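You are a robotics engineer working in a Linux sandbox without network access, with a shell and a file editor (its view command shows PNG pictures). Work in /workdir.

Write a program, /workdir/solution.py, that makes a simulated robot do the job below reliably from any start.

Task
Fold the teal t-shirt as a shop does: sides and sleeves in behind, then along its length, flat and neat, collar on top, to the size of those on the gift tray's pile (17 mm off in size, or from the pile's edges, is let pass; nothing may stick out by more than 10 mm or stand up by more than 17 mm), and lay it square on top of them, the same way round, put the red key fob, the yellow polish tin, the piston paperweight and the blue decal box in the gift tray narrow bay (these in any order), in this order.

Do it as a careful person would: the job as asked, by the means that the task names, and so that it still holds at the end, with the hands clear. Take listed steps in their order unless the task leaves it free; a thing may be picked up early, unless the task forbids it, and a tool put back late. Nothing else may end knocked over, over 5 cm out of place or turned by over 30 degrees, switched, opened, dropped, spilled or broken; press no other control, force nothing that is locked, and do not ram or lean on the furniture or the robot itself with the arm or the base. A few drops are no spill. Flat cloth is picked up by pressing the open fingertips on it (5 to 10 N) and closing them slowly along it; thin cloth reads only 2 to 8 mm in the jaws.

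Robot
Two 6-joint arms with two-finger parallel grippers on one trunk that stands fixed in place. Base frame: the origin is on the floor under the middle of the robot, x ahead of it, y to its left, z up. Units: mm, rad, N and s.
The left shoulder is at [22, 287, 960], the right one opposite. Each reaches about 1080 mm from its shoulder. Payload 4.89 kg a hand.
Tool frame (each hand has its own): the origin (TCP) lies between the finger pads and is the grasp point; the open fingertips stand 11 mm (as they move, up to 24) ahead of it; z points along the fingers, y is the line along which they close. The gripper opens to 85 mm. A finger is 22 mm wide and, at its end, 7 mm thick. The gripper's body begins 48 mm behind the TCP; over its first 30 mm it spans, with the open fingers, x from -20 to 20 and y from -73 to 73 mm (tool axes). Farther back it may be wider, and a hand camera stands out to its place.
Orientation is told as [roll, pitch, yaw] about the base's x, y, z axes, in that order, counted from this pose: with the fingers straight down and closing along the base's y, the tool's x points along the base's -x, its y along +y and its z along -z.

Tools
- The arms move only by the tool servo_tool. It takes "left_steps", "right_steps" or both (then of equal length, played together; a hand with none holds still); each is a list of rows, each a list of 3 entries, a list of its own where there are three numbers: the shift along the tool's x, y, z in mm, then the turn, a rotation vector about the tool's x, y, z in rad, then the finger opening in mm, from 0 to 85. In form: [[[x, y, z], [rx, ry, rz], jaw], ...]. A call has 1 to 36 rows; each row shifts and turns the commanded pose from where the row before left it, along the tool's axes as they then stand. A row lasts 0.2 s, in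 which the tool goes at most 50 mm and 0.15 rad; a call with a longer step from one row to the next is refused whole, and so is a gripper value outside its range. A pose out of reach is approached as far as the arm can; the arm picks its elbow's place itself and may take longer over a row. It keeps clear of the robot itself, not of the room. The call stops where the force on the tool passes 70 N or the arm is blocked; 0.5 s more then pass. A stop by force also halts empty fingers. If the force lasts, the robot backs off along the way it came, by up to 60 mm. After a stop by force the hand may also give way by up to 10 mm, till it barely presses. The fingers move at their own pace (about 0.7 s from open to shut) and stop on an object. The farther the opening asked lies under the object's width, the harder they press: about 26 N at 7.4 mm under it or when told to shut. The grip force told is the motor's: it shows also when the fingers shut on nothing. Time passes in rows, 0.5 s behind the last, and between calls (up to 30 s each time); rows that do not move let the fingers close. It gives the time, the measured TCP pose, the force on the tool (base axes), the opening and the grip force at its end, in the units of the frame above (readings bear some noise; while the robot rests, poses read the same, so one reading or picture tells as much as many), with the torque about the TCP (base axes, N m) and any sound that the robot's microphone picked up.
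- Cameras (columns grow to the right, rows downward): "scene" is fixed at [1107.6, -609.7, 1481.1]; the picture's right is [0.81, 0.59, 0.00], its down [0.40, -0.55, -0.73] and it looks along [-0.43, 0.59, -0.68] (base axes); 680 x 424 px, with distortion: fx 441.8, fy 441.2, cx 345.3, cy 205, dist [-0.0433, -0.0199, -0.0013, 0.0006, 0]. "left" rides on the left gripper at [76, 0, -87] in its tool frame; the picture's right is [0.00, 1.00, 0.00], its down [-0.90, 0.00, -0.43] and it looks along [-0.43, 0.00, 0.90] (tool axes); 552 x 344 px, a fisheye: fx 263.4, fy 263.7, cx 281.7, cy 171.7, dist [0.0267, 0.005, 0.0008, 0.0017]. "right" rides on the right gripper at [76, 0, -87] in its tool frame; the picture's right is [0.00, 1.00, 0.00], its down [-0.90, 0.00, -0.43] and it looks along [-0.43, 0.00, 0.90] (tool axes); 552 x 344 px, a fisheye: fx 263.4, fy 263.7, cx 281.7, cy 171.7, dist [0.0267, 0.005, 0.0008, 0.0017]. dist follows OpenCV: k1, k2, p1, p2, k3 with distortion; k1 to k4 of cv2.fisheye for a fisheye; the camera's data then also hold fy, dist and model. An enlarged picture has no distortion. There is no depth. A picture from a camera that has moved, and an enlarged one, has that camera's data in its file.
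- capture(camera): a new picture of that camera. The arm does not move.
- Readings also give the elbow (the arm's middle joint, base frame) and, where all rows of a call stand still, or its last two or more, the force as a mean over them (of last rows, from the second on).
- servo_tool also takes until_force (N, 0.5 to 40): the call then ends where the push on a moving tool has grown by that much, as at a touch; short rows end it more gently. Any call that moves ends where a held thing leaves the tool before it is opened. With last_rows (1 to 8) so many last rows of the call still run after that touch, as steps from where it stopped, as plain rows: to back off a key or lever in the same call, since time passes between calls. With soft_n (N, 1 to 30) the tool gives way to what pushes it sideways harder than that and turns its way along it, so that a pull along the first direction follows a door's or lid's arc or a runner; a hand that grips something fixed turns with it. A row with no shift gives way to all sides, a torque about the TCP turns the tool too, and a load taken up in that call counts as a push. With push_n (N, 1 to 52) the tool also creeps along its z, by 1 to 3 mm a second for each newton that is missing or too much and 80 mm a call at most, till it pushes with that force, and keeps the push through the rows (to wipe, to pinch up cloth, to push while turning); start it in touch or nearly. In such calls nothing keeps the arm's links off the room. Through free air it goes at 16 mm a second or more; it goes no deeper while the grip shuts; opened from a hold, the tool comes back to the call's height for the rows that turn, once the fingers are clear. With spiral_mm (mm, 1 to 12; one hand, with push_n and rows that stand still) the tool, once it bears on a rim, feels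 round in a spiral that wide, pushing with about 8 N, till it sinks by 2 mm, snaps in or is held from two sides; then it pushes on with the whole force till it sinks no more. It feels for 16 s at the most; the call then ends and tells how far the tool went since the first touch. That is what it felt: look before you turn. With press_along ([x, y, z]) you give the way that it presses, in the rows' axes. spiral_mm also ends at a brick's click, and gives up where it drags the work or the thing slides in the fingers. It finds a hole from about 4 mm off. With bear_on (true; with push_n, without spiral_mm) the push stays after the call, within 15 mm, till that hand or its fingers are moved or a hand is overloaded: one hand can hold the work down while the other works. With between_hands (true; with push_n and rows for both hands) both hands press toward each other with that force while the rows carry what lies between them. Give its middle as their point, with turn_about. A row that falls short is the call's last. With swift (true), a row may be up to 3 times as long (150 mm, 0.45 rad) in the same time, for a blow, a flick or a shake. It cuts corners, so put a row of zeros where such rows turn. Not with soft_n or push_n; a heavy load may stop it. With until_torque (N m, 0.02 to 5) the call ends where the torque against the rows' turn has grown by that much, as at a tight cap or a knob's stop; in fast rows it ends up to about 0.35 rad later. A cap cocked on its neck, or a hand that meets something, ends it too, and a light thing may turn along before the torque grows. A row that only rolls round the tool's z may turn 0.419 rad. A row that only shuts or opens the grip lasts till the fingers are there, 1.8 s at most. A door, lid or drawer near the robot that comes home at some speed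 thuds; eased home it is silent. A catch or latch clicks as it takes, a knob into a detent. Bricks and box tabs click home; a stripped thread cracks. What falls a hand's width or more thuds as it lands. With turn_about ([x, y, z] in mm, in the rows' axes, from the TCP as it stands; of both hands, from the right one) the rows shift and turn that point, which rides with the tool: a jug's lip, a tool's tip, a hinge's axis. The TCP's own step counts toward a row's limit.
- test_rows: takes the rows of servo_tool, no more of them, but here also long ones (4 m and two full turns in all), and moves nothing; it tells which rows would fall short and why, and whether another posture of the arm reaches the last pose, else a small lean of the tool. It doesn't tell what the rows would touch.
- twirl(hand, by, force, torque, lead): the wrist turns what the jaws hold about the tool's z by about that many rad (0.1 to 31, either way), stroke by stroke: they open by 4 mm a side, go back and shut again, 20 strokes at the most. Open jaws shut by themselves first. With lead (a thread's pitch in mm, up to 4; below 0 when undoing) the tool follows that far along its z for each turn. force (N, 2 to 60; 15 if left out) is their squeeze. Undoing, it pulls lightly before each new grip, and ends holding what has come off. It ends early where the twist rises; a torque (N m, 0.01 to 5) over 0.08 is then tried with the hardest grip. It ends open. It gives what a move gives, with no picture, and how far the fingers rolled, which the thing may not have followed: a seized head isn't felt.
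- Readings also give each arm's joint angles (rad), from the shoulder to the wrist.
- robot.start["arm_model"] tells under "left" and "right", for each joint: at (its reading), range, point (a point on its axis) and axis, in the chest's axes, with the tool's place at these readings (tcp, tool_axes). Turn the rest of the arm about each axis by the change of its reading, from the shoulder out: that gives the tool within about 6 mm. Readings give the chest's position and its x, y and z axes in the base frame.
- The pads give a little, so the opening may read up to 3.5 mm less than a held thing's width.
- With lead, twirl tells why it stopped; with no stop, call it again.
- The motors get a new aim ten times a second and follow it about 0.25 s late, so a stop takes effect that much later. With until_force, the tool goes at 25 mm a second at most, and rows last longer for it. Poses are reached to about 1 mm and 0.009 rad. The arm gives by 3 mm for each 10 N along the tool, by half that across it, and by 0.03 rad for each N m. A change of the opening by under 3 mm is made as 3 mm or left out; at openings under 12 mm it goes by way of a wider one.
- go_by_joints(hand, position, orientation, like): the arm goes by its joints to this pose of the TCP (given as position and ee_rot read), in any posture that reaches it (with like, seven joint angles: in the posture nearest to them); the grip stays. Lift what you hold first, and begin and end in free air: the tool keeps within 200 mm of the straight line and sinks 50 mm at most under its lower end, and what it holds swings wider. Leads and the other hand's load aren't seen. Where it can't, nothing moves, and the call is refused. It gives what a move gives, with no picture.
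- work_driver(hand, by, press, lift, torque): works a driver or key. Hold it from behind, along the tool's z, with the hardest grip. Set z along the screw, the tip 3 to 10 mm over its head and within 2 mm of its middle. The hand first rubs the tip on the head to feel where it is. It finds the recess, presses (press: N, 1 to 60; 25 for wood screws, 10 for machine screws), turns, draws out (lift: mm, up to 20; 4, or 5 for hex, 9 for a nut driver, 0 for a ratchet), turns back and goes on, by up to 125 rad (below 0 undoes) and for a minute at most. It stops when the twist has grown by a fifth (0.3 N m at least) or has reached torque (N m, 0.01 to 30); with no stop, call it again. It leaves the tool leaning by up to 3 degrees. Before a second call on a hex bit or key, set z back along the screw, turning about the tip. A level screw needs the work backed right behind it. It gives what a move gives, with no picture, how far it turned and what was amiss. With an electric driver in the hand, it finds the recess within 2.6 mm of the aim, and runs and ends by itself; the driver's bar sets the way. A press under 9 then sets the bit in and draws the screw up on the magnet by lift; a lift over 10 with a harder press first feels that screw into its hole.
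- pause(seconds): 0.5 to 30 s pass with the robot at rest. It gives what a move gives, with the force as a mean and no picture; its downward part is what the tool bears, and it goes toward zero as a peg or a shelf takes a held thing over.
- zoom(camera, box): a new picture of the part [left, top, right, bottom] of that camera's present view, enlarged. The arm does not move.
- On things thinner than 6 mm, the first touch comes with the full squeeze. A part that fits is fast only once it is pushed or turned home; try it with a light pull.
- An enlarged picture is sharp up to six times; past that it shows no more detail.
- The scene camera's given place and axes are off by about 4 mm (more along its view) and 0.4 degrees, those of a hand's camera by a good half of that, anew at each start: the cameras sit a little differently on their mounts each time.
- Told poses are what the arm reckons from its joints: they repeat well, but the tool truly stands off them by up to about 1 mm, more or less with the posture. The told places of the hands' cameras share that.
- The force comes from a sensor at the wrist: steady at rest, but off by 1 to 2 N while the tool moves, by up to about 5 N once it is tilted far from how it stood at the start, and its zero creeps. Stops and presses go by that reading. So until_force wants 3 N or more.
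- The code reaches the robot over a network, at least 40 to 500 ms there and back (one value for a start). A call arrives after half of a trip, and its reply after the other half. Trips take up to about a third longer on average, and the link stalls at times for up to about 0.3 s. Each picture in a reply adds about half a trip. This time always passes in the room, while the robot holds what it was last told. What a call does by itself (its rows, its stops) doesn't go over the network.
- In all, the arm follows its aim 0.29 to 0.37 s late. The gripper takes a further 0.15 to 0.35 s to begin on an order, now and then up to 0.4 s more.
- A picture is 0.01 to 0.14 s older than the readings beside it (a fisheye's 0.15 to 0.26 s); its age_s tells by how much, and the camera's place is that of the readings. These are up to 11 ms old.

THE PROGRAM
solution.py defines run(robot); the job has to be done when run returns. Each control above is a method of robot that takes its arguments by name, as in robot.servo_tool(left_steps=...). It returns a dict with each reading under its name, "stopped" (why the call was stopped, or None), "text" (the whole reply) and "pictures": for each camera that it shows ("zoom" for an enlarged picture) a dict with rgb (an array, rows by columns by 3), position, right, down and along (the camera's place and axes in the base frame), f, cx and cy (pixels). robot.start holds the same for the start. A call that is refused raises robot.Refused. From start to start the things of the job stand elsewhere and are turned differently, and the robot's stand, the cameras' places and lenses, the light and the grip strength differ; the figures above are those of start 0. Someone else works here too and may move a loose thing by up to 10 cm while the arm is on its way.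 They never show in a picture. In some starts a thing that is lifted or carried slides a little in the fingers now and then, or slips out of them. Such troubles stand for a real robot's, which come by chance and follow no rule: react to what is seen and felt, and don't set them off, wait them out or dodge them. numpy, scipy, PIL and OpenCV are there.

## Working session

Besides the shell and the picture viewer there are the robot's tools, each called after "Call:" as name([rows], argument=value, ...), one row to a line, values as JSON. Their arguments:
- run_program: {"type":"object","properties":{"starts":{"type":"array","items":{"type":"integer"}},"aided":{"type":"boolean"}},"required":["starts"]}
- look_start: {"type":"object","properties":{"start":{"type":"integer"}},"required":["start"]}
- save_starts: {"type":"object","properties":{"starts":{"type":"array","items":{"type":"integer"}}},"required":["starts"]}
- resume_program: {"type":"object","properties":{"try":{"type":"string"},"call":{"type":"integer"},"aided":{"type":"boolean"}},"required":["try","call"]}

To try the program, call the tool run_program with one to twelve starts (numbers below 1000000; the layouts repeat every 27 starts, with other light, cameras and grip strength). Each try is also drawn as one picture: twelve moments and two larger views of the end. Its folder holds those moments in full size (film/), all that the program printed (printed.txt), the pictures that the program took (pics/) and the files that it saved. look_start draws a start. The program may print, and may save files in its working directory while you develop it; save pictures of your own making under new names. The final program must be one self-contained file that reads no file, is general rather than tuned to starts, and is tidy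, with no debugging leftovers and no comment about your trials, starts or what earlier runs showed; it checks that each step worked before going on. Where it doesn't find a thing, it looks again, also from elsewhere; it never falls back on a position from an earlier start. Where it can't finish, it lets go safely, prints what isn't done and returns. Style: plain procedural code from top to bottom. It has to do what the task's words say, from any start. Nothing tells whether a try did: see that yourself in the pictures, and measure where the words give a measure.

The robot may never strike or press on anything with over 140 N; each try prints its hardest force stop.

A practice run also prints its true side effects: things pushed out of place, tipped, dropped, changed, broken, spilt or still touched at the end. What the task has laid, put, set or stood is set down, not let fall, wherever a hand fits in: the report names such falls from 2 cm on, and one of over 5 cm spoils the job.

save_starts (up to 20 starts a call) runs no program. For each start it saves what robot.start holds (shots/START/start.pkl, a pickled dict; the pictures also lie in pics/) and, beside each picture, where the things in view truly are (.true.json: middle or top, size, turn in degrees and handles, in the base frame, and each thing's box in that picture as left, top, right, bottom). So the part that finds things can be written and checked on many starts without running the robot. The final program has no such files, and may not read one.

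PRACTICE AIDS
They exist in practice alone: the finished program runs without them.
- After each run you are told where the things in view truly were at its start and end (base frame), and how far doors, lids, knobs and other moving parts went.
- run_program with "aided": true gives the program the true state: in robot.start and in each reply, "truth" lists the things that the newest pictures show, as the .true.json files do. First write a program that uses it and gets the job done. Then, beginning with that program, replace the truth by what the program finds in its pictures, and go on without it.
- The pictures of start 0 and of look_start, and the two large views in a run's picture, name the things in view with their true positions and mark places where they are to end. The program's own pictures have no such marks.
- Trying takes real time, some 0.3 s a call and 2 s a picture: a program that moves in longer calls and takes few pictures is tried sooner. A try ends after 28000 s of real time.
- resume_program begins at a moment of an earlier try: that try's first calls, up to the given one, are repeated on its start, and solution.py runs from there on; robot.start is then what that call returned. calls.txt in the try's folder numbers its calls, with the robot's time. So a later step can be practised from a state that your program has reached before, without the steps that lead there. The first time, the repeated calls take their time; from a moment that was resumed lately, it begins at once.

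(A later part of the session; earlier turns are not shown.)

```bash
cd /workdir/dev; sed -n 330,700p main.py
```

```text
    size = np.linalg.norm(outline, axis=1).max()
    pitch = 4 if size > 60 else 2
    half = int(size / pitch) + 5
    span = int(radius / pitch + half) * pitch
    view, u, v = from_above(picture, evidence(picture, colour), near, span, span,
                            TABLE + (low + high) / 2, pitch)
    best, pose = -np.inf, None
    for turn in turns:
        inside = np.zeros((2 * half + 1, 2 * half + 1), np.uint8)
        corners = spot((0, 0, turn), *outline.T)[:, 1::-1] / pitch + half
        cv2.fillPoly(inside, [np.int32(np.round(corners * 16))], 1, shift=4)
        inner = inside - cv2.erode(inside, np.ones((7, 7)))
        outer = cv2.dilate(inside, np.ones((7, 7))) - inside
        match = cv2.matchTemplate(view, np.float32(inner / inner.sum() - outer / outer.sum()),
                                  cv2.TM_CCORR)
        i, j = np.unravel_index(match.argmax(), match.shape)
        if match[i, j] > best:
            best, pose = match[i, j], shifted(near, u[i + half, 0], v[0, j + half], turn)
    for _ in range(4):
        points, normals, seen, share = trace_rim(picture, name, pose)
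        levers = points[:, 0] * normals[:, 1] - points[:, 1] * normals[:, 0]
        effects = np.column_stack([normals, levers / size, np.ones(len(points))])
        step = np.linalg.solve(effects.T @ effects + np.eye(4),
                               effects.T @ outside_by(pose, points, normals, seen))
        pose = shifted(pose, step[0], step[1], np.degrees(step[2] / size))
    return pose, share


def pale_grey(picture):
    colour = picture['colour']
    grey = (np.ptp(colour, axis=2) < 0.25 * colour.max(axis=2)) & (colour.mean(axis=2) > 0.55)
    return grey * picture['clear']


def shading(picture, near, span, z):
    """How the brightness changes per mm along u and along v, on the plane at height z."""
    view = from_above(picture, picture['colour'].mean(axis=2), near, span, span, z)[0]
    return np.gradient(cv2.GaussianBlur(np.log(view + 0.05), (0, 0), 1.2))


def find_grey(picture, name, near, radius):
    """Find a round, pale grey thing by the sharp circle round its plain top."""
    _, outline, _, high = LOOKS[name]
    size = int(outline.max())
    span = int(radius) + 3 * size
    grey, u, v = from_above(picture, pale_grey(picture), near, span, span, TABLE + high)
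    slope_u, slope_v = shading(picture, near, span, TABLE + high)
    ring = -30 * ndimage.uniform_filter(np.hypot(slope_u, slope_v), size + 2)
    for cos, sin, _ in map(heading, range(0, 360, 10)):
        crossing = np.abs(slope_u * cos + slope_v * sin) - 2 * np.abs(slope_v * cos - slope_u * sin)
        ring += np.roll(np.clip(crossing / 0.01, -0.3, 1), (-round(size * cos), -round(size * sin)),
                        axis=(0, 1)) / 36
    ring *= ndimage.uniform_filter(grey, size + 8) > 0.95
    ring *= np.maximum(np.abs(u), np.abs(v)) <= radius + size
    best = np.unravel_index(ring.argmax(), ring.shape)
    return shifted(near, u[best], v[best]), ring[best] * (max(abs(u[best]), abs(v[best])) < radius)


def largest_patch(mask):
    patches, count = ndimage.label(ndimage.binary_opening(mask, iterations=2))
    return ndimage.binary_fill_holes(patches == np.bincount(patches[patches > 0]).argmax()) if count else patches > 0


def find_tumbled(picture, name, near, radius, tray):
    """The pose and outline of the box round a thing that does not lie flat, or two Nones.

    Grey metal shows by its colour within the tray, and by its rough look on the smooth table.
    """
    colour = LOOKS[name][0]
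    layer = pale_grey(picture) if colour == 'grey' else evidence(picture, colour)
    patch, u, v = from_above(picture, layer, near, radius, radius, TABLE + WALL + 4)
    if colour == 'grey':
        slopes = shading(picture, near, radius, TABLE + WALL + 4)
        rough = np.minimum(np.hypot(*slopes) / 0.025, 1) * (ndimage.minimum_filter(patch, 5) > 0.5)
        along, across = local(tray, spot(near, u, v))
        in_tray = (np.abs(along) < TRAY_HALF[0] - 3) & (np.abs(across) < TRAY_HALF[1] - 3)
        patch = np.where(in_tray, patch, ndimage.uniform_filter(rough, 13))
    patch = largest_patch(patch > 0.5)
    if not 450 < patch.sum() < 3500:
        return None, None
    middle, sides, angle = cv2.minAreaRect(np.float32([u[patch], v[patch]]).T.copy())
    return shifted(near, *middle, angle), oblong(sides[0] / 2, sides[1] / 2)


def match_thing(picture, name, near, radius, turn=None):
    """A thing's likeliest pose within radius (and turn) of the pose near, and how well it fits."""
    colour, outline = LOOKS[name][:2]
    if colour == 'grey':
        return find_grey(picture, name, near, radius)
    if turn is not None:
        turns = np.arange(-turn, turn + 1, 3)
    else:
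        turns = np.arange(-90, 90, 10) if len(outline) == 4 else [0]
    return find_coloured(picture, name, near, radius, turns)


def least_match(name):
    return 0.35 if LOOKS[name][0] == 'grey' else 0.66


def find(picture, name, near, radius, turn):
    pose, match = match_thing(picture, name, near, radius, turn)
    return pose if match > least_match(name) else None


def search(hand, name, near, radius, turn, places):
    """Look for a thing from one place after another; gives its pose and the picture."""
    for place in places:
        picture = look(hand, place, hand_axes())
        pose = find(picture, name, near, radius, turn)
        if pose is not None:
            return pose, picture
    raise Trouble(f'the {name} is not to be found')


def calibrate(hand, name, near):
    """Find out how a hand's camera sits on its mount, from three views of one large thing."""
    place = aim[hand][0]
    views = []
    for yaw in (0, 70, -70):
        picture = look(hand, place + 90 * (heading(0) - heading(yaw)) * (-0.5, 1, 0), hand_axes(yaw))
        pose = find(picture, name, near, 130, 18)
        if pose is None or np.linalg.norm(pose[:2] - near[:2]) > 30:
            return
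        views.append((picture, *trace_rim(picture, name, pose)[:3]))

    def misfit(guess):
        misses = [guess[:6] / (3, 3, 5, 0.3, 0.3, 0.3)]
        for picture, points, normals, seen in views:
            true = remounted(picture, guess)
            rays = (seen - picture['position']) @ picture['axes'] @ true['axes'].T
            seen = true['position'] + rays * (seen[:, 2:] - true['position'][2]) / rays[:, 2:]
            misses.append((outside_by(near + guess[6:9], points, normals, seen) - guess[9]) / 3)
        return np.concatenate(misses)

    fit = optimize.least_squares(misfit, np.zeros(10))
    if np.std(fit.fun) < 0.8 and np.abs(fit.fun[:6]).max() < 4:
        mount_error[hand] = fit.x[:6]


def table_edge(picture, shirt):
    """The x of the table's near edge, in front of the shirt."""
    centre = (shirt[0] - 60, shirt[1], 0)
    view, u, _ = from_above(picture, picture['colour'].min(axis=2), centre, 140, 200, TABLE)
    pale = ndimage.minimum_filter1d(view > 0.6, 5, axis=0)
    return centre[0] + np.median(u[pale.argmax(axis=0), 0]) - 2


def cloth_from_above(picture, pose, half_length, half_width, z):
    """The largest teal patch about a pose as a mask, with its u and v."""
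    view, u, v = from_above(picture, evidence(picture, 'teal'), pose, half_length, half_width, z)
    cloth = largest_patch(view > 0)
    if not cloth.any():
        raise Trouble('the t-shirt is not where it was laid')
    return cloth, u, v


def see_tray(tray):
    """The poses of the tray and of its pile, seen from straight before the tray."""
    for _ in range(3):
        places = [spot(tray, u, 0, TABLE + z) for u, z in ((-110, 300), (-190, 360), (-150, 400))]
        seen, picture = search('right', 'gift tray', tray, 130, 18, places)
        pile = find(picture, 'pile', shifted(seen, 43), 30, 3)
        if pile is not None and np.linalg.norm(seen[:2] - tray[:2]) < 30:
            return seen, np.array([*pile[:2], seen[2]])
        tray = seen
    raise Trouble('the pile in the tray is not to be found')


# ---------------------------------------------------------------- folding

def pinch(grips, thickness):
    """Press both hands' open fingertips on the cloth, and shut them along it."""
    for press in (0.7, 1.5, 2.2):
        move_surely({hand: (p + UP * 50, axes, jaw) for hand, (p, axes, jaw) in grips.items()},
                    dict({hand: (grips[hand][0] + UP * (thickness + 5),) for hand in HANDS},
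                         step=25))
        for hand in HANDS:
            feel_down(hand, thickness + 13)
        move_surely(nudged(-UP * press), nudged(-UP * press, jaw=0))
        if holds_cloth():
            return
        move_surely(dict({hand: (None, None, grips[hand][2]) for hand in HANDS}, rows=3))
    raise Trouble('the fingers get no hold of the t-shirt')


def holds_cloth():
    return all(reading(hand, 'finger_gap') > 1.6 for hand in HANDS)


def carry_cloth(*stops):
    move_surely(*stops)
    if not holds_cloth():
        raise Trouble('the t-shirt slipped out of the fingers')


def side_grips(shirt, height=2):
    """Aims at the shirt's shoulder and hem, on the line of its right side fold."""
    line = np.subtract(SIDE_GRIP['left'], SIDE_GRIP['right'])
    yaw = shirt[2] + np.degrees(np.arctan2(line[1], line[0]))
    return {hand: tips_at(spot(shirt, *SIDE_GRIP[hand], TABLE + height),
                          hand_axes(yaw, SIDE_TILT[hand]), SIDE_JAW) for hand in HANDS}


def side_grip_margin(shirt):
    return min(min(spare_reach(grips) - 15, arm_gap(grips) - 35)
               for grips in (side_grips(shirt), side_grips(shirt, 60)))


def plan_drag(shirt, tray, edge):
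    """The poses of a hand that drags the flat shirt by its hem until both hands can grip it."""
    press = (50, -20)
    path = [shifted(shirt, *press)]
    while len(path) < 70 and side_grip_margin(shirt) < 20:
        room = local(tray, spot(shirt, *LOOKS['t-shirt'][1].T))[1].min() - TRAY_HALF[1]
        step = np.array([np.clip(edge + 26 - spot(shirt, *SIDE_GRIP['right'])[0], -4, 0),
                         -4 if room > 12 else 0, 0])
        if np.abs(step).max() < 1:
            break
        lever = spot(path[-1]) - spot(shirt, 240)
        step[2] = np.degrees(np.cross(lever, step)[2] / (165 ** 2 + lever @ lever))
        path.append(path[-1] + step)
        shirt = shifted(path[-1], -press[0], -press[1])
    return path, shirt


def see_shirt(near, radius):
    places = [spot((*near[:2], 0), u, v, TABLE + z)
              for u, v, z in ((70, 0, 340), (20, 60, 400), (120, -50, 380))]
    return search('left', 't-shirt', near, radius, 33, places)


def bring_in_reach(shirt, tray, edge):
    """Slide the flat shirt to where both hands reach it, and give its pose there."""
    for attempt in range(3):
        path, end = plan_drag(shirt, tray, edge)
        if len(path) < 4 or (attempt and side_grip_margin(shirt) > 8):
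            break
        axes = hand_axes(shirt[2])
        move_surely({'left': tips_at(spot(path[0], z=TABLE + 60), axes, OPEN)},
                    {'left': tips_at(spot(path[0], z=TABLE + 9), axes, OPEN), 'step': 25})
        feel_down('left', 15)
        z = aim['left'][0][2]
        move_surely(*[{'left': (spot(pose, z=z), hand_axes(pose[2]))} for pose in path[::-3][::-1]])
        move_surely(nudged(UP * 40, ['left']))
        shirt, _ = see_shirt(end, 130)
    if side_grip_margin(shirt) < -12:
        raise Trouble('the t-shirt cannot be brought within reach of both hands')
    return shirt


def crease_grips(crease, z, pitch=0.0, twist=0.0, jaw=0):
    """Aims on the crease, the hands leaning toward each other.

    Pitch swings the fingers forward.  Twist (0 to 1) rolls the hands inward, which keeps the
    hanging side folds from spreading.
    """
    swing = Rotation.from_euler('ZY', [crease[2], -pitch], degrees=True).as_matrix()
    return {hand: tips_at(spot(crease, 0, (CREASE_GRIP - 4 * twist) * SIDE[hand], z),
                          swing @ hand_axes(-90 * SIDE[hand], 27 + 9 * twist), jaw)
            for hand in HANDS}


def fold_sides(shirt, tray, edge):
    """Hang the shirt from its right fold line, and lay it down in an S.

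    The left side lands first and the front is laid back over it; the right side hangs from the
    fingers and ends behind too.  Gives the pose of the crease that is to come.
    """
    move_surely({'left': (spot(shirt, 300, -60, TABLE + 210), hand_axes(shirt[2], 38), SIDE_JAW),
                 'right': (np.array([560, -50, TABLE + 210]), hand_axes(shirt[2], 42), SIDE_JAW)})
    pinch(side_grips(shirt), 2)
    tray_corner = spot(tray, -TRAY_HALF[0], TRAY_HALF[1])
    turning = (min(edge + 15, 630), max(375, tray_corner[1] + 230), 10)
    apart = np.linalg.norm(np.subtract(SIDE_GRIP['left'], SIDE_GRIP['right'])) + 1

    def held(u, left, right, rolls, **pace):
        """The hands at their (v, height), the cloth taut between them and rolled about it."""
        hem = spot(turning, u, right[0], TABLE + right[1])
        line = spot(turning, u, left[0], TABLE + left[1]) - hem
        line = (line + heading(turning[2]) * np.sqrt(apart ** 2 - line @ line)) / apart
        yaw, rise = np.degrees([np.arctan2(line[1], line[0]), np.arcsin(line[2])])
        for hand, point, roll in zip(HANDS, (hem + line * apart, hem), rolls):
            rolled = Rotation.from_rotvec(line * np.radians(roll)).as_matrix()
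            pace[hand] = tips_at(point, rolled @ hand_axes(yaw, SIDE_TILT[hand] + rise), 0)
        return pace

    left, right = SIDE_TURN['left'], SIDE_TURN['right']
    carry_cloth(nudged(np.array([-5, 10, 50]), step=17),
                held(-60, (-140, 220), (-140, 220), (-5, 22), step=30),
                held(-70, (-180, 365), (-180, 365), (-5, 22), step=30), {'rows': 14})
    carry_cloth(held(-50, (-175, 345), (-175, 345), (-5, 24), rows=2),
                held(-15, (-130, left + 70), (-130, right + 82), (-10, 30), step=18),
                held(0, (-50, left), (-50, right), (-10, 33), step=18),
                held(0, (0, left), (0, right), (-10, 33), step=18),
                held(0, (-20, left - 18), (-20, right - 18), (-8, 33), rows=2),
                held(0, (54 - left, 54), (54 - right, 54), (8, 22), step=15),
                held(0, (15 - left, 15), (15 - right, 15), (14, 18), step=15),
                held(0, (-15 - left, 10), (-15 - right, 10), (14, 18), step=10))

    hem = shifted(turning, 0, -37 - right, -1 - np.degrees((left - right) / apart))
    crease = shifted(hem, SHIRT_LENGTH - CREASE - 36, 95)
    pull = 0
    while pull < 120 and spare_reach(crease_grips(shifted(crease, -pull), TABLE + 52)) < 28:
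        pull += 5
    ahead, aside = heading(turning[2]), heading(turning[2] + 90)
    carry_cloth(nudged(-heading(crease[2]) * pull - aside * 5, step=14))
    move_surely(nudged(-aside * 11 + UP * 3.5, jaw=26), {'rows': 2},
                nudged(-aside * 16 - ahead * 20 + UP * 60, rows=3),
                {'left': drawn_in('left', spot(crease, -pull, 0, TABLE + 320), hand_axes(crease[2])),
                 'right': drawn_in('right', spot(tray, -110, 0, TABLE + 300), hand_axes())})
    return shifted(crease, -pull)


def see_strip(crease):
    """Check that the side folds made a strip of the pile's width, and find its crease."""
    picture = look('left', spot(crease, z=TABLE + 320), hand_axes(crease[2]))
    cloth, u, v = cloth_from_above(picture, crease, 300, 150, TABLE + 12)
    rows = np.flatnonzero((u[:, 0] > -40) & (u[:, 0] < 180) & cloth.any(axis=1))
    if len(rows) < 150 or abs(np.median(cloth[rows].sum(axis=1)) - 2 * PILE_HALF[1]) > 45:
        raise Trouble('the sides of the t-shirt did not fold in')
    middles = [(v[row, cloth[row]].min() + v[row, cloth[row]].max()) / 2 for row in rows]
    slope, middle = np.polyfit(u[rows, 0], middles, 1)
    on_left = v > middle + slope * CREASE
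    along = (u[cloth & on_left].max() + u[cloth & ~on_left].max()) / 2 - CREASE
    return shifted(crease, along, middle + slope * along, np.degrees(np.arctan(slope)))


def lay_start(pile):
    """How far along the pile both hands reach with the shirt hanging from them."""
    start = LAY_FROM
    while spare_reach(crease_grips(shifted(pile, start), PILE_TOP + HANGING + 20, 60, 1)) < 14:
        start -= 2
    return start


def slide_tray(tray, shift):
    """Take the tray by its near wall, and slide it over the table."""
    axes = hand_axes(tray[2] + 90)
    wall = spot(tray, 2 - TRAY_HALF[0], 0, BAY_FLOOR + 6)
    move_surely({'right': tips_at(wall + UP * 110, axes, 26)},
                {'right': tips_at(wall + UP * 20, axes, 26), 'step': 30})
    if feel_down('right', 20, 6):
        raise Trouble('something is in the way at the wall of the tray')
    move_surely(nudged(0, ['right'], jaw=0), nudged(shift, ['right'], step=10), {'rows': 2})
    move_surely(nudged(0, ['right'], jaw=26), nudged(UP * 110, ['right'], step=30))
    return tray + shift


def fold_onto_pile(crease, pile):
    """Lift the strip by its crease, so that it folds, and lay it on the pile, collar first."""
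    grips = crease_grips(crease, TABLE + 2, jaw=CREASE_JAW)
    move_surely({'left': (spot(crease, -40, 130, TABLE + 190), *grips['left'][1:]),
                 'right': (spot(crease, -80, -170, TABLE + 190), *grips['right'][1:])})
    pinch(grips, 14)
    carry_cloth(dict(crease_grips(shifted(crease, -2, -2), TABLE + 48, 3, 0.3), step=14),
                dict(crease_grips(shifted(crease, -15, -15), TABLE + 135, 15, 1), step=20),
                dict(crease_grips(shifted(crease, -40, -40), TABLE + 265, 30, 1), step=25),
                {'rows': 2})

    def over_pile(u, height, pitch, twist, **pace):
        return dict(crease_grips(shifted(pile, u), PILE_TOP + height, pitch, twist), **pace)

    start = lay_start(pile)
    carry_cloth(over_pile(start, HANGING + 28, 60, 1, step=32), {'rows': 8})
    carry_cloth(over_pile(start, HANGING + 6, 60, 1, rows=2),
                over_pile(LAY_FROM - 100, HANGING - 86, 57, 1, step=16),
                over_pile(LAY_TO + 30, 28, 52, 0.2, step=16),
                over_pile(LAY_TO, 12, 50, 0, step=10))
    ahead = heading(pile[2])
    loose = ahead * 6 + UP * 7
```

```bash
cd /workdir/dev; sed -n 700,1100p main.py
```

```text
    loose = ahead * 6 + UP * 7
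    move_surely(nudged(loose, jaw=30), {'rows': 2},
                nudged(loose - ahead * 48 + UP * 28, rows=4),
                nudged(loose - ahead * 80 + UP * 150, step=40),
                {'left': (np.array([600, 400, TABLE + 260]), hand_axes(-30, 10), OPEN),
                 'right': (spot(pile, -70, 0, TABLE + 160), hand_axes(180, -38), 70)})


def pat_flat(pile):
    """Press the air out of the folded shirt, from its crease to its collar."""
    axes = hand_axes(180, -38)
    stops = []
    for u, v, height in ((-100, -36, 5), (-100, 36, 5), (-70, 20, 9), (-70, -20, 9), (-35, -30, 9),
                         (-35, 30, 9), (0, 15, 9), (0, -15, 9), (35, -30, 9), (35, 30, 9),
                         (62, 22, 8), (62, -22, 8)):
        above = {'right': tips_at(spot(pile, u, v, PILE_TOP + 47), axes, 70)}
        down = {'right': tips_at(spot(pile, u, v, PILE_TOP + height), axes, 70), 'rows': 3}
        if min(spare_reach(above), spare_reach(down)) > 12:
            stops += [above, down, {}, above, {}]
    move_surely(*stops)


def check_shirt(pile):
    """Say so if the folded shirt's edges are not those of the pile."""
    picture = look('right', spot(pile, -45, 0, TABLE + 240), hand_axes(180, -32))
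    cloth, u, v = cloth_from_above(picture, pile, 155, 140, PILE_TOP + 16)
    edges = np.array([[-u[cloth].min(), -v[cloth].min()], [u[cloth].max(), v[cloth].max()]])
    off = max(np.abs(edges - PILE_HALF).max(), np.abs((edges - PILE_HALF).sum(axis=0)).max())
    if off > 17:
        print(f'Not quite done: the folded t-shirt is {off:.0f} mm off the size or edges of the pile.')


def do_shirt(shirt, tray, edge):
    """Fold the shirt onto the pile; a tray that is too far off is drawn near and put back."""
    shirt = bring_in_reach(shirt, tray, edge)
    crease = fold_sides(shirt, tray, edge)
    tray, pile = see_tray(tray)
    home = tray
    if lay_start(pile) < LAY_FROM - 10:
        shift = np.zeros(3)
        while lay_start(pile + shift) < LAY_FROM:
            shift += 3 * heading(tray[2] + 165)
        tray, pile = see_tray(slide_tray(tray, shift))
    fold_onto_pile(see_strip(crease), pile)
    pat_flat(pile)
    check_shirt(pile)
    if tray is not home:
        tray = slide_tray(tray, spot(home) - spot(tray))
    return tray


# ---------------------------------------------------------------- the small things

def edge_of(pose, outline):
    return spot(pose, *rim(outline)[0].T)


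def bay_of(tray):
    return shifted(tray, BAY_FROM_TRAY)


def in_bay(thing, tray):
    u, v = local(bay_of(tray), thing['edge'])
    return np.abs(u).max() < BAY_HALF[0] + 2 and np.abs(v).max() < BAY_HALF[1] + 2


def see_thing(picture, name, near, tray):
    """A small thing's pose, outline and height, and how far the sight of it is to be trusted."""
    _, outline, _, high = LOOKS[name]
    pose, match = match_thing(picture, name, near, 240)
    flat = match > least_match(name)
    if not flat:
        pose, outline = find_tumbled(picture, name, near, 240, tray)
        if pose is None:
            return None
    return {'pose': pose, 'outline': outline, 'edge': edge_of(pose, outline), 'flat': flat,
            'high': high if flat else TUMBLED_HEIGHT,
            'trust': (match if flat else 0) - np.linalg.norm(pose[:2] - near[:2]) / 1000}


def survey(tray):
    """The pose of the tray, and the small things, each from the view that shows it best."""
    places = [spot(tray, u, 0, TABLE + z) for u, z in ((-130, 290), (-190, 360), (-150, 400))]
    tray, picture = search('right', 'gift tray', tray, 130, 18, places)
    things = {}
    for view in (None, (-110, -270), (-20, -290), (-150, -170), (-110, -450), (-110, 230)):
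        if view:
            picture = look('right', spot(tray, *view, TABLE + 270), hand_axes())
        for name in SMALL_THINGS:
            thing = see_thing(picture, name, np.array([*aim['right'][0][:2], 0]), tray)
            if thing and (name not in things or thing['trust'] > things[name]['trust']):
                things[name] = thing
        if view and sum(thing['flat'] for thing in things.values()) == len(SMALL_THINGS):
            break
    return tray, things


def free_slot(size, tall, others, tray):
    """The leftmost pose in the bay with room for a thing and for the fingers beside it."""
    lengthwise = size[0] > 2 * BAY_HALF[0] - 28
    taken = [(BAY_HALF[1] + 6 * tall, np.inf), (-np.inf, -BAY_HALF[1])]
    for other in others:
        u, v = local(bay_of(tray), other['edge'])
        if np.abs(u).min() < BAY_HALF[0]:
            spare = 5 * (other['high'] > WALL)
            taken.append((v.min() - spare, v.max() + spare))
    places = np.arange(BAY_HALF[1], -BAY_HALF[1], -1)
    gaps = np.min([np.maximum(low - places, places - high) for low, high in taken], axis=0)
    gaps = np.minimum(gaps - size[0 if lengthwise else 1] / 2, 17)
    return shifted(bay_of(tray), 0, places[gaps.argmax()], 90 * lengthwise)


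def plan_grip(thing, others, tray):
    """The best way to take a thing to the bay; the fingers close across the grip's bearing."""
    walls = np.vstack([edge_of(tray, oblong(*TRAY_HALF)), edge_of(bay_of(tray), oblong(*BAY_HALF))])
    under = walls[[cv2.pointPolygonTest(np.float32(thing['edge'][:, :2]), point, True) > 1
                   for point in walls[:, :2].tolist()]]
    obstacles = np.vstack([walls, *(other['edge'] for other in others)])
    plans = []
    for turn in range(-180, 181, 90 if len(thing['outline']) == 4 else 15):
        grip = shifted(thing['pose'], turn=turn)
        size = np.ptp(local(grip, thing['edge']), axis=1)
        u, v = local(grip, obstacles)
        room = min(np.min(np.abs(v[np.abs(u) < 14]), initial=100) - size[1] / 2 - 8, 12)
        if len(under):
            room = 12 - np.ptp(local(grip, under)[0])
        slot = free_slot(size, thing['high'] > WALL, others, tray)
        if slot[2] - tray[2] > 45 and grip[2] < tray[2]:
            slot[2] -= 180
        for tilt in (0, 12, -12, 24, -24):
            spare = min(spare_reach({'right': (spot(at, z=TABLE + 70), hand_axes(at[2], tilt))})
                        for at in (grip, slot))
            if spare > 15 and abs(grip[2]) < 140:
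                plans.append({'grip': grip, 'slot': slot, 'tilt': tilt, 'width': size[1], 'room': room,
                              'worth': room - abs(tilt) / 4 - abs(grip[2]) / 60 - size[1] / 4})
    if not plans:
        raise Trouble('a thing lies out of reach')
    plan = max(plans, key=lambda plan: plan['worth'])
    plan['flat'] = thing['flat'] and not len(under)
    plan['tips'] = WALL + 2 if len(under) else max(5, thing['high'] - 20) if thing['flat'] else 9
    return plan


def holds_thing():
    return reading('right', 'finger_force') > 8 and reading('right', 'finger_gap') > 12


def let_go(jaw):
    move(nudged(0, ['right'], jaw=min(OPEN, jaw), rows=2))
    move_surely(nudged(UP * 60, ['right'], step=20))


def pick_up(down, axes, plan):
    """Grip a thing where it lies; tells whether the fingers hold it."""
    jaw = min(OPEN, plan['width'] + 2 * np.clip(plan['room'] - 1, 5, 11) + 14 * (not plan['flat']))
    clear = TUMBLED_HEIGHT - plan['tips']
    move_surely({'right': (down + UP * (clear + 40), axes, jaw)}, {'right': (down + UP * clear,)})
    if feel_down('right', clear, 6):
        move_surely(nudged(UP * 5, ['right']))
    move(nudged(0, ['right'], jaw=11))
    if not holds_thing():
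        let_go(jaw)
    return holds_thing()


def carry_and_lower(way, floor):
    """Carry the held thing along a way, and lower it; tells how far above floor the hand stops."""
    move(*way, {})
    if holds_thing():
        feel_down('right', aim['right'][0][2] - floor + 15)
    return aim['right'][0][2] - floor


def stow(thing, others, tray):
    """Take a thing low and round the pile to the bay; it is put back if it lands on something."""
    plan = plan_grip(thing, others, tray)
    grip, slot = plan['grip'], plan['slot']
    axes, turned = hand_axes(grip[2], plan['tilt']), hand_axes(slot[2], plan['tilt'])
    down = tips_at(spot(grip, z=TABLE + plan['tips']), axes, plan['width'])[0]
    if not pick_up(down, axes, plan):
        return
    width = reading('right', 'finger_gap')
    u, v = local(tray, down)
    passed = [other['high'] + 4 * in_bay(other, tray) for other in others
              if local(tray, other['edge'])[1].min() < max(v, local(tray, spot(slot))[1])]
    z = aim['right'][0][2] + max([WALL, *passed]) + (13 if plan['flat'] else 25)
    way = [tips_at(spot(grip), axes, width)[0] * (1, 1, 0) + UP * z,
           spot(tray, BAY_FROM_TRAY, v, z),
           tips_at(spot(slot), turned, width)[0] * (1, 1, 0) + UP * z]
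    way = [{'right': (way[0], axes), 'step': 18}] + [{'right': (place, turned), 'step': 36}
                                                     for place in way[1 + (u < BAY_FROM_TRAY):]]
    too_high = carry_and_lower(way, down[2] + BAY_FLOOR - TABLE) > 10
    if too_high and plan['flat'] and holds_thing():
        carry_and_lower(way[::-1], down[2])
    let_go(width + 10)


def do_small_things(tray):
    """Stow the things, the tallest first, and look at all of them afresh after each."""
    tries = dict.fromkeys(SMALL_THINGS, 0)
    while True:
        tray, things = survey(tray)
        state['to do'] = [name for name in SMALL_THINGS
                          if name not in things or not in_bay(things[name], tray)]
        if not state['to do']:
            return
        name = min(state['to do'], key=lambda name: tries[name] // 4)
        if tries[name] >= 8:
            raise Trouble('not to be found, or not to be got into the bay')
        tries[name] += 1 if name in things else 2
        if name in things:
            stow(things.pop(name), list(things.values()), tray)


# ---------------------------------------------------------------- the job

def withdraw():
    """Set down whatever is still held, and take the hands clear."""
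    holding = [hand for hand in HANDS if reading(hand, 'finger_force') > 3]
    if holding:
        lowest = min(aim[hand][0][2] for hand in holding)
        move(nudged(UP * (TABLE + 20 - lowest), holding, step=8), until_force=5)
        move({hand: (None, None, min(OPEN, reading(hand, 'finger_gap') + 14)) for hand in holding})
    move({hand: (aim[hand][0] + UP * max(0, TABLE + 200 - aim[hand][0][2]),) for hand in HANDS})
    move({hand: (np.array([560, 350 * SIDE[hand], TABLE + 300]), hand_axes(), OPEN)
          for hand in HANDS})


def run(robot):
    state.update({'robot': robot, 'reply': robot.start, 'to do': ['t-shirt', *SMALL_THINGS]})
    for hand in HANDS:
        aim_where_it_is(hand, OPEN)
        mount_error[hand] = np.zeros(6)
    try:
        move_surely({'left': (np.array([720, 380, TABLE + 340]), hand_axes(), OPEN),
                     'right': (np.array([740, -110, TABLE + 300]), hand_axes(), OPEN)})
        places = [(740, -110, TABLE + 300), (680, 20, TABLE + 380), (700, -260, TABLE + 380)]
        tray, _ = search('right', 'gift tray', (860, -80, 0), 260, 30, places)
        calibrate('right', 'gift tray', tray)
        shirt, _ = see_shirt((650, 380, 0), 260)
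        calibrate('left', 't-shirt', shirt)
        shirt, picture = see_shirt(shirt, 130)
        tray = do_shirt(shirt, tray, table_edge(picture, shirt))
        state['to do'].remove('t-shirt')
        do_small_things(tray)
    except (Trouble, robot.Refused) as why:
        print(f'Not done: {", ".join(state["to do"])} ({why}).')
    try:
        withdraw()
    except robot.Refused as why:
        print(f'The hands could not be taken clear ({why}).')
```

```bash
cd /workdir/dev; for f in to2.py odd.py tg.py wrap.py inj.py mock2.py sm.py fin2.py ed.py mk2.sh geo.py; do echo "=== $f"; cat $f; done; ls ../runs | tail -30
```

```text
=== to2.py
from odd import *
import main
for d,t,pics,mount,tray,T in cases():
    if int(t)>260: continue
    things={}
    for f in pics:
        p=remounted(prepared(load(f)),mount); near=np.array([p['position'][0]+76,p['position'][1],0])
        for n in SMALL_THINGS:
            if 15>T[n[:3]][3] and n[0]!='p': continue
            th=see_thing(p,n,near,np.array(tray))
            if th and (n not in things or th['trust']>things[n]['trust']): things[n]=th
    out=[]
    for n in SMALL_THINGS:
        c=T[n[:3]]; th=things.get(n)
        if c[3]<15 and (n[0]!='p' or th and th['flat'] and np.linalg.norm(th['pose'][:2]-c[:2])<5): continue
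        out.append('%s t%d '%(n[0],c[3])+('NONE' if not th else '%s e%d %s'%('F%.2f'%th['trust'] if th['flat'] else 'T',np.linalg.norm(th['pose'][:2]-c[:2]),np.int32(np.ptp(th['outline'],axis=0)))))
    if out: print(d[9:],t,*out,sep='  ')
=== odd.py
import glob,sys,pickle
from geo import load
from main import *
def cases(run='018'):
    C=[]
    for d in sorted(glob.glob(f'../runs/{run}_start*')):
        R=sorted(glob.glob(d+'/pics/*_right.png')); pics=[]
        for l in open(d+'/log.txt'):
            w=l.split()
            if len(w)>3 and w[1]=='calib': mount=np.array(eval(l[l.index('['):])); pics=[]
            if len(w)>3 and w[1]=='pic' and w[2]=='right' and int(w[3])<len(R): pics.append(R[int(w[3])])
            if len(w)>3 and w[1]=='survey': tray=eval(l[l.index('[[')+1:l.index(']')+1])
            if len(w)>3 and w[1]=='truth': C.append((d[8:],w[0],pics,mount,tray,eval(l[l.index('{'):]))); pics=[]
    return C
if __name__=='__main__':
    ims=[]; seen=set()
    for d,t,pics,mount,tray,T in cases():
        for n in ('pis','yel','blu'):
            c=T[n]; key=(d,n,round(c[0]/25),round(c[1]/25),round(c[3]/20))
            if not 15<c[3]<165 or key in seen or c[2]<700 or int(t)>260 or (n!='pis' and c[3]<35): continue
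            seen.add(key)
            p=min((remounted(prepared(load(f)),mount) for f in pics[:2]),key=lambda p:np.linalg.norm(p['position'][:2]-c[:2]))
            u,v=np.meshgrid(np.arange(-60,60,.75),np.arange(-60,60,.75),indexing='ij'); im=np.ascontiguousarray(sample(p,p['rgb'],spot((*c[:2],0),u,v,765))[::-1,::-1])
            cv2.putText(im,'%s %s %d'%(d[9:],t,c[3]),(1,10),0,.4,(255,0,0)); ims.append(im)
    ims=ims[:30]
    while len(ims)%10: ims.append(ims[0]*0)
    cv2.imwrite('o.png',np.vstack([np.hstack(ims[i:i+10]) for i in range(0,len(ims),10)])[...,::-1])
=== tg.py
import glob,sys,pickle,os
from geo import load
from main import *
from lay import things
if not os.path.exists('/tmp/gp.pkl'):
  P=[]
  for d in sorted(glob.glob('../runs/017_start*')):
    L=open(d+'/log.txt').read().split('\n'); mount={}; on=False
    k=int(d.split('start')[1]); cs=[np.array(things(k)['piston paperweight']['centre'][:2]),np.array(eval(L[-2][L[-2].index('{'):])['piston paperweight']['centre'][:2])]
    cs+=[np.array(eval(l[l.index('['):l.index(']')+1])[:2]) for l in L if 'find piston' in l and '] 1.0 err' in l or 'plan_grip' in l and 0]
    for l in L:
        w=l.split()
        if len(w)>3 and w[1]=='calib': mount[w[2]]=np.array(eval(l[l.index('['):]))
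        if len(w)>3 and w[1]=='check_shirt': on=True
        if on and len(w)>3 and w[1]=='pic' and w[2]=='right':
            P.append((k,sorted(glob.glob(d+f'/pics/*_right.png'))[int(w[3])],mount['right'],cs))
  for d in sorted(glob.glob('../runs/01[36]_start*')):
    k=int(d.split('start')[1]); R=sorted(glob.glob(d+'/pics/*_right.png'))
    for i in (1,2): P.append((k,R[i],np.zeros(6),[np.array(things(k)['piston paperweight']['centre'][:2])]))
  pickle.dump(P,open('/tmp/gp.pkl','wb'))
good=[];bad=[]
for k,f,mount,cs in pickle.load(open('/tmp/gp.pkl','rb')):
    p=remounted(prepared(load(f)),mount); below=np.array([p['position'][0]+76,p['position'][1],0])
    s,m=find_grey(p,'piston paperweight',below,240); e=min(np.linalg.norm(s[:2]-c) for c in cs)
    u,v=np.meshgrid(np.arange(-50,50,1.),np.arange(-50,50,1.),indexing='ij'); im=np.ascontiguousarray(sample(p,p['rgb'],spot(s,u,v,779))[::-1,::-1]); cv2.putText(im,'%.2f %d %d'%(m,k,p['position'][2]-827),(1,10),0,.35,(255,0,0))
    (good if e<14 else bad).append((round(float(m),2),len(good)+len(bad),im))
good.sort(); bad.sort(reverse=True)
print(len(good),'good',[g[0] for g in good[:30]]); print(len(bad),'bad',[g[0] for g in bad[:30]])
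cv2.imwrite('o.png',np.vstack([np.hstack([g[2] for g in q[:16]]) for q in(good,bad)])[...,::-1])
=== wrap.py


# ================================================================ DEV LOGGING
import os, time, traceback
_LOG = open('log.txt', 'w')
def _r(x):
    if isinstance(x, dict): return {k: _r(v) for k, v in x.items()} if 'rgb' not in x else 'pic'
    if isinstance(x, (list, tuple)): return [_r(v) for v in x][:6]
    if isinstance(x, np.ndarray): return np.round(x.astype(float), 1).tolist() if x.size < 8 else '.'
    if isinstance(x, (float, np.floating)): return round(float(x), 2)
    return x
def log(*a): print(round(state['reply']['t']), *map(_r, a), file=_LOG, flush=True)
_T = {}
class _Spy:
    def __init__(s, robot): s.robot = robot; s.start = robot.start; s.Refused = robot.Refused; s.n = 0; s.pics = {'left': 0, 'right': 0, 'scene': 0, 'zoom': 0}
    def __getattr__(s, name):
        def call(**k):
            r = getattr(s.robot, name)(**k); s.n += 1
            t = r.get('truth') or []
            for th in (t['things'] if isinstance(t, dict) else t): _T[th['name']] = th
            if name == 'capture': s.pics[k['camera']] += 1; log('  pic', k['camera'], s.pics[k['camera']], 'call', s.n)
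            if r['stopped'] and 'as much as was asked' not in r['stopped']: log('STOP', s.n, r['stopped'][:160])
            if 'ound' in r['text'].replace('round', '').replace('found', ''): log('SOUND', r['text'][-200:])
            return r
        return call
def _truth_pose(name):
    if name == 't-shirt' and 'teal t-shirt' in _T:
        c = np.array(_T['teal t-shirt']['own_corners'])[:, :2]; o = (c[0] + c[1]) / 2; u = (c[2] + c[3]) / 2 - o
        return np.array([*o, np.degrees(np.arctan2(u[1], u[0]))])
    if name in ('gift tray', 'pile') and 'gift tray narrow bay' in _T:
        b = _T['gift tray narrow bay']; return shifted((*b['top'][:2], (b['yaw'] + 180) % 180 - 90), 155 if name != 'pile' else 198)
    if name in _T: return np.array([*_T[name]['centre'][:2], (_T[name]['yaw'] + 180) % 180 - 90])
def _wrap(name, after):
    inner = globals()[name]
    def outer(*a, **k):
        r = inner(*a, **k); after(r, *a); return r
    globals()[name] = outer
def _found(r, picture, name, *a):
    t = _truth_pose(name)
    if r[1] > least_match(name) - .12 and (name not in SMALL_THINGS or t is None or np.linalg.norm((r[0] - t)[:2]) > 6.5) or name not in SMALL_THINGS: log('find', name[:6], r[0], round(float(r[1]), 2), 'err', None if t is None else r[0] - t)
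_wrap('find_coloured', _found); _wrap('find_grey', _found)
_wrap('calibrate', lambda r, hand, *a: log('calib', hand, np.round(mount_error[hand], 2).tolist()))
_wrap('feel_down', lambda r, hand, *a: log('feel', hand, r, reading(hand, 'position'), reading(hand, 'contact_force')))
_wrap('holds_cloth', lambda r: log('gaps', [reading(h, 'finger_gap') for h in HANDS], 'call', state['robot'].n))
def _shirt(tag):
    def after(r, *a): log(tag, r, 'call', state['robot'].n, {k: v for k, v in _T.get('teal t-shirt', {}).items() if k in ('top_z', 'own_corners', 'neck', 'corners')})
    return after
for _n in ('see_strip', 'check_shirt'): _wrap(_n, _shirt(_n))
for _n in ('table_edge', 'bring_in_reach', 'fold_sides', 'see_tray', 'slide_tray', 'fold_onto_pile', 'pat_flat', 'survey', 'plan_grip', 'pick_up', 'carry_and_lower'):
    _wrap(_n, lambda r, *a, n=_n: log(n, r, 'call', state['robot'].n, 'gap', reading('right', 'finger_gap')))
def _cloth(r, picture, pose, hl, hw, z):
    cloth, u, v = r
    log('cloth u', u[cloth].min(), u[cloth].max(), 'v', v[cloth].min(), v[cloth].max(), 'widths', *[int(w) for w in cloth.sum(axis=1)[np.linspace(*np.flatnonzero(cloth.any(axis=1))[[12, -35]], 8).astype(int)]])
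_wrap('cloth_from_above', _cloth)
_run = run
def run(robot):
    spy = _Spy(robot)
    try: _run(spy)
    except Exception: log(traceback.format_exc()); raise
    log('END')
    if robot.start.get('truth'):
        spy.capture(camera='scene'); log({k: {a: b for a, b in v.items() if a not in ('name', 'box', 'size')} for k, v in _T.items()})
=== inj.py

_k = int(os.getcwd().split('start')[-1])
def do_shirt(shirt, tray, edge): return tray
def see_shirt(*a): return (0, 0, 0), None
def table_edge(*a): return 0
_cal = calibrate
def calibrate(hand, *a):
    if hand == 'right': _cal(hand, *a)
_done = set(); _stow = stow; _cl = carry_and_lower; _cur = {}
def stow(name, things, tray):
    _cur.update(name=name, tray=tray); _stow(name, things, tray)
def carry_and_lower(way, floor):
    name = _cur['name']; i = SMALL_THINGS.index(name)
    if name in _done: return _cl(way, floor)
    _done.add(name)
    off = (-30, -18, -8, 8, 18, 45)[(_k + 2 * i + _k // 6) % 6]
    p, axes = way[-1]['right']
    move(*way[:-1], {'right': (spot(_cur['tray'], BAY_FROM_TRAY, -138 + off, p[2]), axes), 'step': 30})
    move(nudged(0, ['right'], jaw=80)); move(nudged(0, ['right'], jaw=11) if 0 else nudged(UP * 30, ['right']))
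    log('DROPPED', name, off); return 0
_sv = survey
def survey(tray):
    r = _sv(tray); log('  truth', {n[:3]: (*_T[n]['centre'], _T[n]['tilt']) for n in SMALL_THINGS if n in _T}); return r
=== mock2.py
import sys,pickle,numpy as np
from scipy.spatial.transform import Rotation as Rot
from lay import layout,things
import main as M
D=np.diag([-1.,1,-1])
class Mock:
    class Refused(Exception): pass
    def __init__(s,i):
        s.start=pickle.load(open(f'/workdir/shots/{i}/start.pkl','rb')); s.t=0; s.n=0; s.worst=[]; s.held=None; s.notes=[]
        s.st={h:[np.array(s.start[h+'_position']),Rot.from_euler('xyz',s.start[h+'_ee_rot']).as_matrix()@D,85] for h in M.HANDS}
        o,a,B,ty,s.E=layout(i); T=things(i)
        s.P={'t-shirt':np.array([*o,a]),'gift tray':M.shifted((*B,ty),155)}
        for n in M.SMALL_THINGS: s.P[n]=np.array([*T[n]['centre'][:2],(T[n]['yaw']+180)%180-90])
    def rep(s,stop=None):
        r=dict(t=s.t,stopped=stop,text='',pictures=s.start['pictures'])
        for h,(p,R,j) in s.st.items():
            r[h+'_position']=p.round(1).tolist(); r[h+'_ee_rot']=Rot.from_matrix(R@D.T).as_euler('xyz').tolist()
            r[h+'_contact_force']=[0,0,0]; r[h+'_finger_gap']=34 if j==11 else max(j,4); r[h+'_finger_force']=20*(j==11)
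        return r
    def capture(s,**k): return s.rep()
    zoom=pause=capture
    def servo_tool(s,left_steps=None,right_steps=None,until_force=None,**k):
        st={'left':left_steps,'right':right_steps}; s.n+=1; m=[999,999,999]; stop=None; yw=0
        for i in range(len(left_steps or right_steps)):
            for h in st:
                if st[h]:
                    d,w,j=st[h][i]; assert np.linalg.norm(d)<=50.01 and np.linalg.norm(w)<=.1501 and 0<=j<=85,(d,w,j)
                    p,R,_=s.st[h]; s.st[h]=[p+R@d,R@Rot.from_rotvec(w).as_matrix(),j]
                    if until_force and (p+R@d-M.tips_at(np.zeros(3),R,j)[0])[2]<(749 if j==11 else 743): stop='touch'
            s.t+=.2
            m=np.minimum(m,[M.spare_reach({h:s.st[h]}) for h in st]+[M.arm_gap(s.st)])
            if stop: break
        f=sys._getframe(); names=[]
        while f: names.append(f.f_code.co_name); f=f.f_back
        s.t+=.7; s.worst.append(('/'.join([n for n in names if n not in('servo_tool','move','move_surely','carry_cloth','f')][:2]),*np.round(m).astype(int).tolist()))
        return s.rep(stop)
def find(picture,name,near,radius,turn=None):
    if name=='pile': return M.shifted(m.P['gift tray'],43)
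    return m.P[name].copy()
M.find=find; M.match_thing=lambda *a:(find(*a),1); M.table_edge=lambda *a:m.E+2
M.prepared=lambda p:p; M.remounted=lambda p,e:p
M.trace_rim=lambda *a:(0,0,0,0)
class O: least_squares=staticmethod(lambda *a:type('F',(),dict(fun=np.zeros(9),x=np.zeros(10))))
M.optimize=O
def wrap(name,after):
    g=getattr(M,name)
    def f(*a,**k): r=g(*a,**k); return after(r,*a)
    setattr(M,name,f)
def dragged(r,*a):
    if len(r[0])>=4: m.P['t-shirt']=r[1]
    return r
wrap('plan_drag',dragged)
def slid(r,tray,shift,*a):
    m.P['gift tray']=r; m.notes.append(('slide',np.round(shift[:2]).tolist()))
    gap=min(np.maximum(np.abs(M.local(r,M.outline_of(n,m.P[n]))[0])-202,np.abs(M.local(r,M.outline_of(n,m.P[n]))[1])-140).min() for n in M.SMALL_THINGS)
    m.notes.append(('itemgap',round(gap),'edge',round(M.outline_of('gift tray',r)[:,0].min()-m.E))); return r
wrap('slide_tray',slid)
def gr(r,name,*a): m.notes.append((name[:3],round(r['grip'][2]),round(r['slot'][2]),round(M.local(m.P['gift tray'],M.spot(r['slot']))[1]),r['tilt'],round(r['room']),round(r['width']))); m.P[name]=r['slot']; return r
wrap('plan_grip',gr)
def see_strip(crease):
    M.look('left',M.spot(crease,z=M.TABLE+320),M.hand_axes(crease[2])); return crease
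M.see_strip=see_strip
M.cloth_from_above=lambda *a:(np.ones((2,2),bool),np.array([[-114,-114],[114,114]]),np.array([[-94,94],[-94,94]]))
if __name__=='__main__':
  for i in sys.argv[1:]:
    m=Mock(int(i)); M.run(m)
    print(i,'t',round(m.t),'calls',m.n,[w for w in m.worst if min(w[1:3])<13 or w[3]<30],m.notes)
=== sm.py
import sys,re
run=sys.argv[1]; n=int(sys.argv[2])
for k in sys.argv[3:]:
    print('==',k); out=[]
    for l in open(f'/workdir/runs/{run}_start{k}/log.txt'):
        w=l.split()
        if len(w)<2: continue
        if w[1]=='truth': out.append('\n'+w[0]+' '+re.sub(r"\.0|[' (){}]","",l[l.index('{'):].strip()))
        elif w[1]=='plan_grip':
            p=eval(l[l.index('{'):l.index('}')+1]); out.append('PLAN %s w%d room%d tips%d'%([round(x) for x in p['grip']],p['width'],p['room'],p['tips']))
        elif w[1]=='feel': out.append('feel%s %d'%(w[3][0],float(w[6].strip('],'))))
        elif w[1] in('pick_up','carry_and_lower'): out.append(w[1][:4]+' '+w[2]+' g'+w[-1])
        elif w[1]=='DROPPED': out.append('DROP '+w[-1])
        elif w[1]=='STOP': out.append('STOP '+l[l.index(':')+1:][:25])
    print(*' '.join(out).split('\n')[:n+1],sep='\n')
=== fin2.py
import glob,sys,re
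from geo import load
from main import *
run=sys.argv[1]; tag=sys.argv[2]; ims=[]; ks=sys.argv[3:]
for d in sorted(glob.glob(f'../runs/{run}_start*'),key=lambda d:int(d.split('start')[1])):
    k=d.split('start')[1]
    if ks and k not in ks: continue
    L=open(d+'/log.txt').read().split('\n'); pic=None; pile=None; mount={}
    for l in L:
        w=l.split()
        if len(w)>3 and w[1]=='pic': pic=(w[2],int(w[3]))
        if len(w)>3 and w[1]=='calib': mount[w[2]]=np.array(eval(l[l.index('['):]))
        if len(w)>3 and w[1]=='see_tray': pile=eval(l[l.index('['):l.index(']]')+2])[1]
        if len(w)>2 and w[1]==tag:
            p=remounted(prepared(load(sorted(glob.glob(d+f'/pics/*_{pic[0]}.png'))[pic[1]])),mount[pic[0]])
            if tag=='see_strip':
                c=eval(l[l.index('['):l.index(']')+1]); im=from_above(p,p['rgb'],c,260,140,TABLE+12)[0]; box=(140-94,260-227,140+94,260+224)
            else: im=from_above(p,p['rgb'],pile,150,140,PILE_TOP+12)[0]; box=(140-94,150-114,140+94,150+114)
            im=np.ascontiguousarray(im); cv2.rectangle(im,box[:2],box[2:],(255,0,0),1)
            im=np.ascontiguousarray(im[::-1,::-1]); cv2.putText(im,k,(2,14),0,.5,(255,0,255),2); ims.append(im)
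n=6 if len(ims)>4 else len(ims)
while len(ims)%n: ims.append(ims[0]*0)
cv2.imwrite('o2.png' if tag=='see_strip' else 'o.png',np.vstack([np.hstack(ims[i:i+n]) for i in range(0,len(ims),n)])[...,::-1])
=== ed.py
class Ed:
    def __init__(s,p='/workdir/dev/main.py'): s.p=p; s.s=open(p).read()
    def sub(s,a,b):
        assert s.s.count(a)==1,(s.s.count(a),a); s.s=s.s.replace(a,b)
    def between(s,a,b,new):
        assert s.s.count(a)==1,(s.s.count(a),a)
        i=s.s.index(a); j=s.s.index(b,i+1); s.s=s.s[:i]+new+s.s[j:]
    def save(s): compile(s.s,'m','exec'); open(s.p,'w').write(s.s)
=== mk2.sh
#!/bin/bash
cd /workdir/dev; cat main.py "$@" > ../solution.py; python3 -m py_compile ../solution.py; rm -rf ../__pycache__
=== geo.py
import numpy as np, cv2, pickle, json
from PIL import Image
from scipy.spatial.transform import Rotation as Rot
def project(pic,P):
    P=np.asarray(P,float); d=P-np.asarray(pic['position'])
    x,y,z=d@np.asarray(pic['right']),d@np.asarray(pic['down']),d@np.asarray(pic['along'])
    zz=np.maximum(z,1e-6); a,b=x/zz,y/zz
    k=pic.get('dist')
    if k is not None and pic.get('model')=='fisheye':
        r=np.hypot(x,y)+1e-9; th=np.arctan2(r,z); t2=th*th
        td=th*(1+t2*(k[0]+t2*(k[1]+t2*(k[2]+t2*k[3]))))
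        a,b=x/r*td,y/r*td
    elif k is not None:
        r2=np.minimum(a*a+b*b,1.6); s=1+r2*(k[0]+r2*(k[1]+r2*k[4]))
        a,b=a*s+2*k[2]*a*b+k[3]*(r2+2*a*a),b*s+k[2]*(r2+2*b*b)+2*k[3]*a*b
    return np.stack([pic['f']*a+pic['cx'],pic.get('fy',pic['f'])*b+pic['cy']],-1)
def ortho(pic,z,x0,x1,y0,y1,res=1.0):
    xs=np.arange(x1,x0,-res); ys=np.arange(y1,y0,-res)
    X,Y=np.meshgrid(xs,ys,indexing='ij')
    uv=project(pic,np.stack([X,Y,np.full_like(X,z)],-1)).astype(np.float32)
    return cv2.remap(pic['rgb'],uv[...,0],uv[...,1],cv2.INTER_LINEAR)
def grid(im,x0,x1,y0,y1,res=1.0,step=100):
    im=im.copy()
    for x in range(int(np.ceil(x0/step)*step),int(x1),step):
        r=min(int((x1-x)/res),im.shape[0]-1); im[r,::3]=(255,0,255); cv2.putText(im,str(x),(0,r),0,.35,(255,0,0),1)
    for y in range(int(np.ceil(y0/step)*step),int(y1),step):
        c=min(int((y1-y)/res),im.shape[1]-1); im[::3,c]=(255,0,255); cv2.putText(im,str(y),(c,10),0,.35,(255,0,0),1)
    return im
def load(path):
    p=json.load(open(path[:-4]+'.json')); p['rgb']=np.array(Image.open(path).convert('RGB')); return p
def start(i): return pickle.load(open(f'/workdir/shots/{i}/start.pkl','rb'))
016_start14
016_start16
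016_start18
016_start19
016_start21
016_start23
016_start24
016_start26
016_start5
016_start8
017_start0
017_start1
017_start13
017_start17
017_start20
017_start21
017_start23
017_start3
017_start5
017_start6
017_start7
017_start8
018_start11
018_start13
018_start19
018_start2
018_start22
018_start4
018_start6
018_start9
```

```bash
cd /workdir/dev; python3 odd.py; time python3 to2.py
```

```text
11  92  y t43 F0.87 e2 [53 53]
11  133  y t88 NONE
11  158  y t43 F0.88 e1 [53 53]  b t180 F0.95 e0 [56 34]
11  199  y t87 T e2 [18 48]  b t180 F0.96 e1 [56 34]
13  47  p t0 T e228 [ 15 262]
13  168  r t27 F0.88 e1 [60 34]
19  52  p t90 T e245 [209  13]
19  85  p t90 T e246 [218  13]  y t180 NONE
19  121  p t90 T e243 [ 13 183]  y t180 NONE  b t90 F0.72 e5 [56 34]
19  157  p t90 T e5 [42 52]  y t180 NONE  b t90 T e1 [21 60]
19  194  p t90 T e155 [ 14 301]  y t180 NONE  b t90 T e1 [22 59]  r t22 F0.88 e2 [60 34]
19  234  p t90 T e128 [ 14 290]  y t180 NONE  b t90 T e1 [62 24]  r t24 F0.89 e3 [60 34]
2  54  p t90 T e199 [323   7]
2  88  p t90 T e191 [  8 212]  y t26 F0.88 e8 [53 53]
2  123  p t90 T e155 [79 37]  y t23 F0.91 e2 [53 53]
2  159  p t90 T e65 [157  45]
2  188  p t90 T e157 [77 37]
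2  217  p t90 T e156 [77 34]
2  246  p t90 T e156 [76 35]
22  54  p t90 T e17 [72 61]
22  89  p t90 T e335 [229  84]  y t29 F0.88 e3 [53 53]
22  125  p t90 T e345 [ 14 193]
22  162  p t90 T e332 [ 15 192]
22  199  p t90 T e332 [ 16 193]  r t27 F0.91 e4 [60 34]
22  228  p t90 T e17 [113  43]  r t26 F0.91 e5 [60 34]
4  41  p t30 F0.85 e4 [42 42]
4  62  p t30 F0.86 e5 [42 42]
4  99  p t90 T e323 [81 39]
4  135  p t90 T e4 [42 39]  b t90 F0.76 e4 [56 34]
4  178  p t90 T e3 [38 43]  b t90 F0.70 e5 [56 34]
4  214  p t90 T e4 [37 40]  b t90 T e1 [57 24]
4  252  p t90 T e4 [37 41]  b t90 T e1 [57 23]  r t22 F0.86 e1 [60 34]
6  56  p t90 T e14 [52 68]
6  92  p t90 T e557 [285   9]  y t30 F0.87 e4 [53 53]
6  129  p t90 T e5 [61 61]
9  42  p t29 F0.80 e9 [42 42]
9  63  p t27 F0.80 e7 [42 42]
9  80  p t27 F0.82 e7 [42 42]
9  116  p t90 T e108 [ 19 263]
9  153  p t90 T e122 [ 53 261]  b t90 F0.65 e7 [56 34]
9  196  p t90 T e165 [185  15]  b t90 F0.66 e4 [56 34]
9  232  p t90 T e213 [ 18 260]  b t90 T e3 [58 23]
real	1m35.775s
user	1m32.541s
sys	0m4.193s
```

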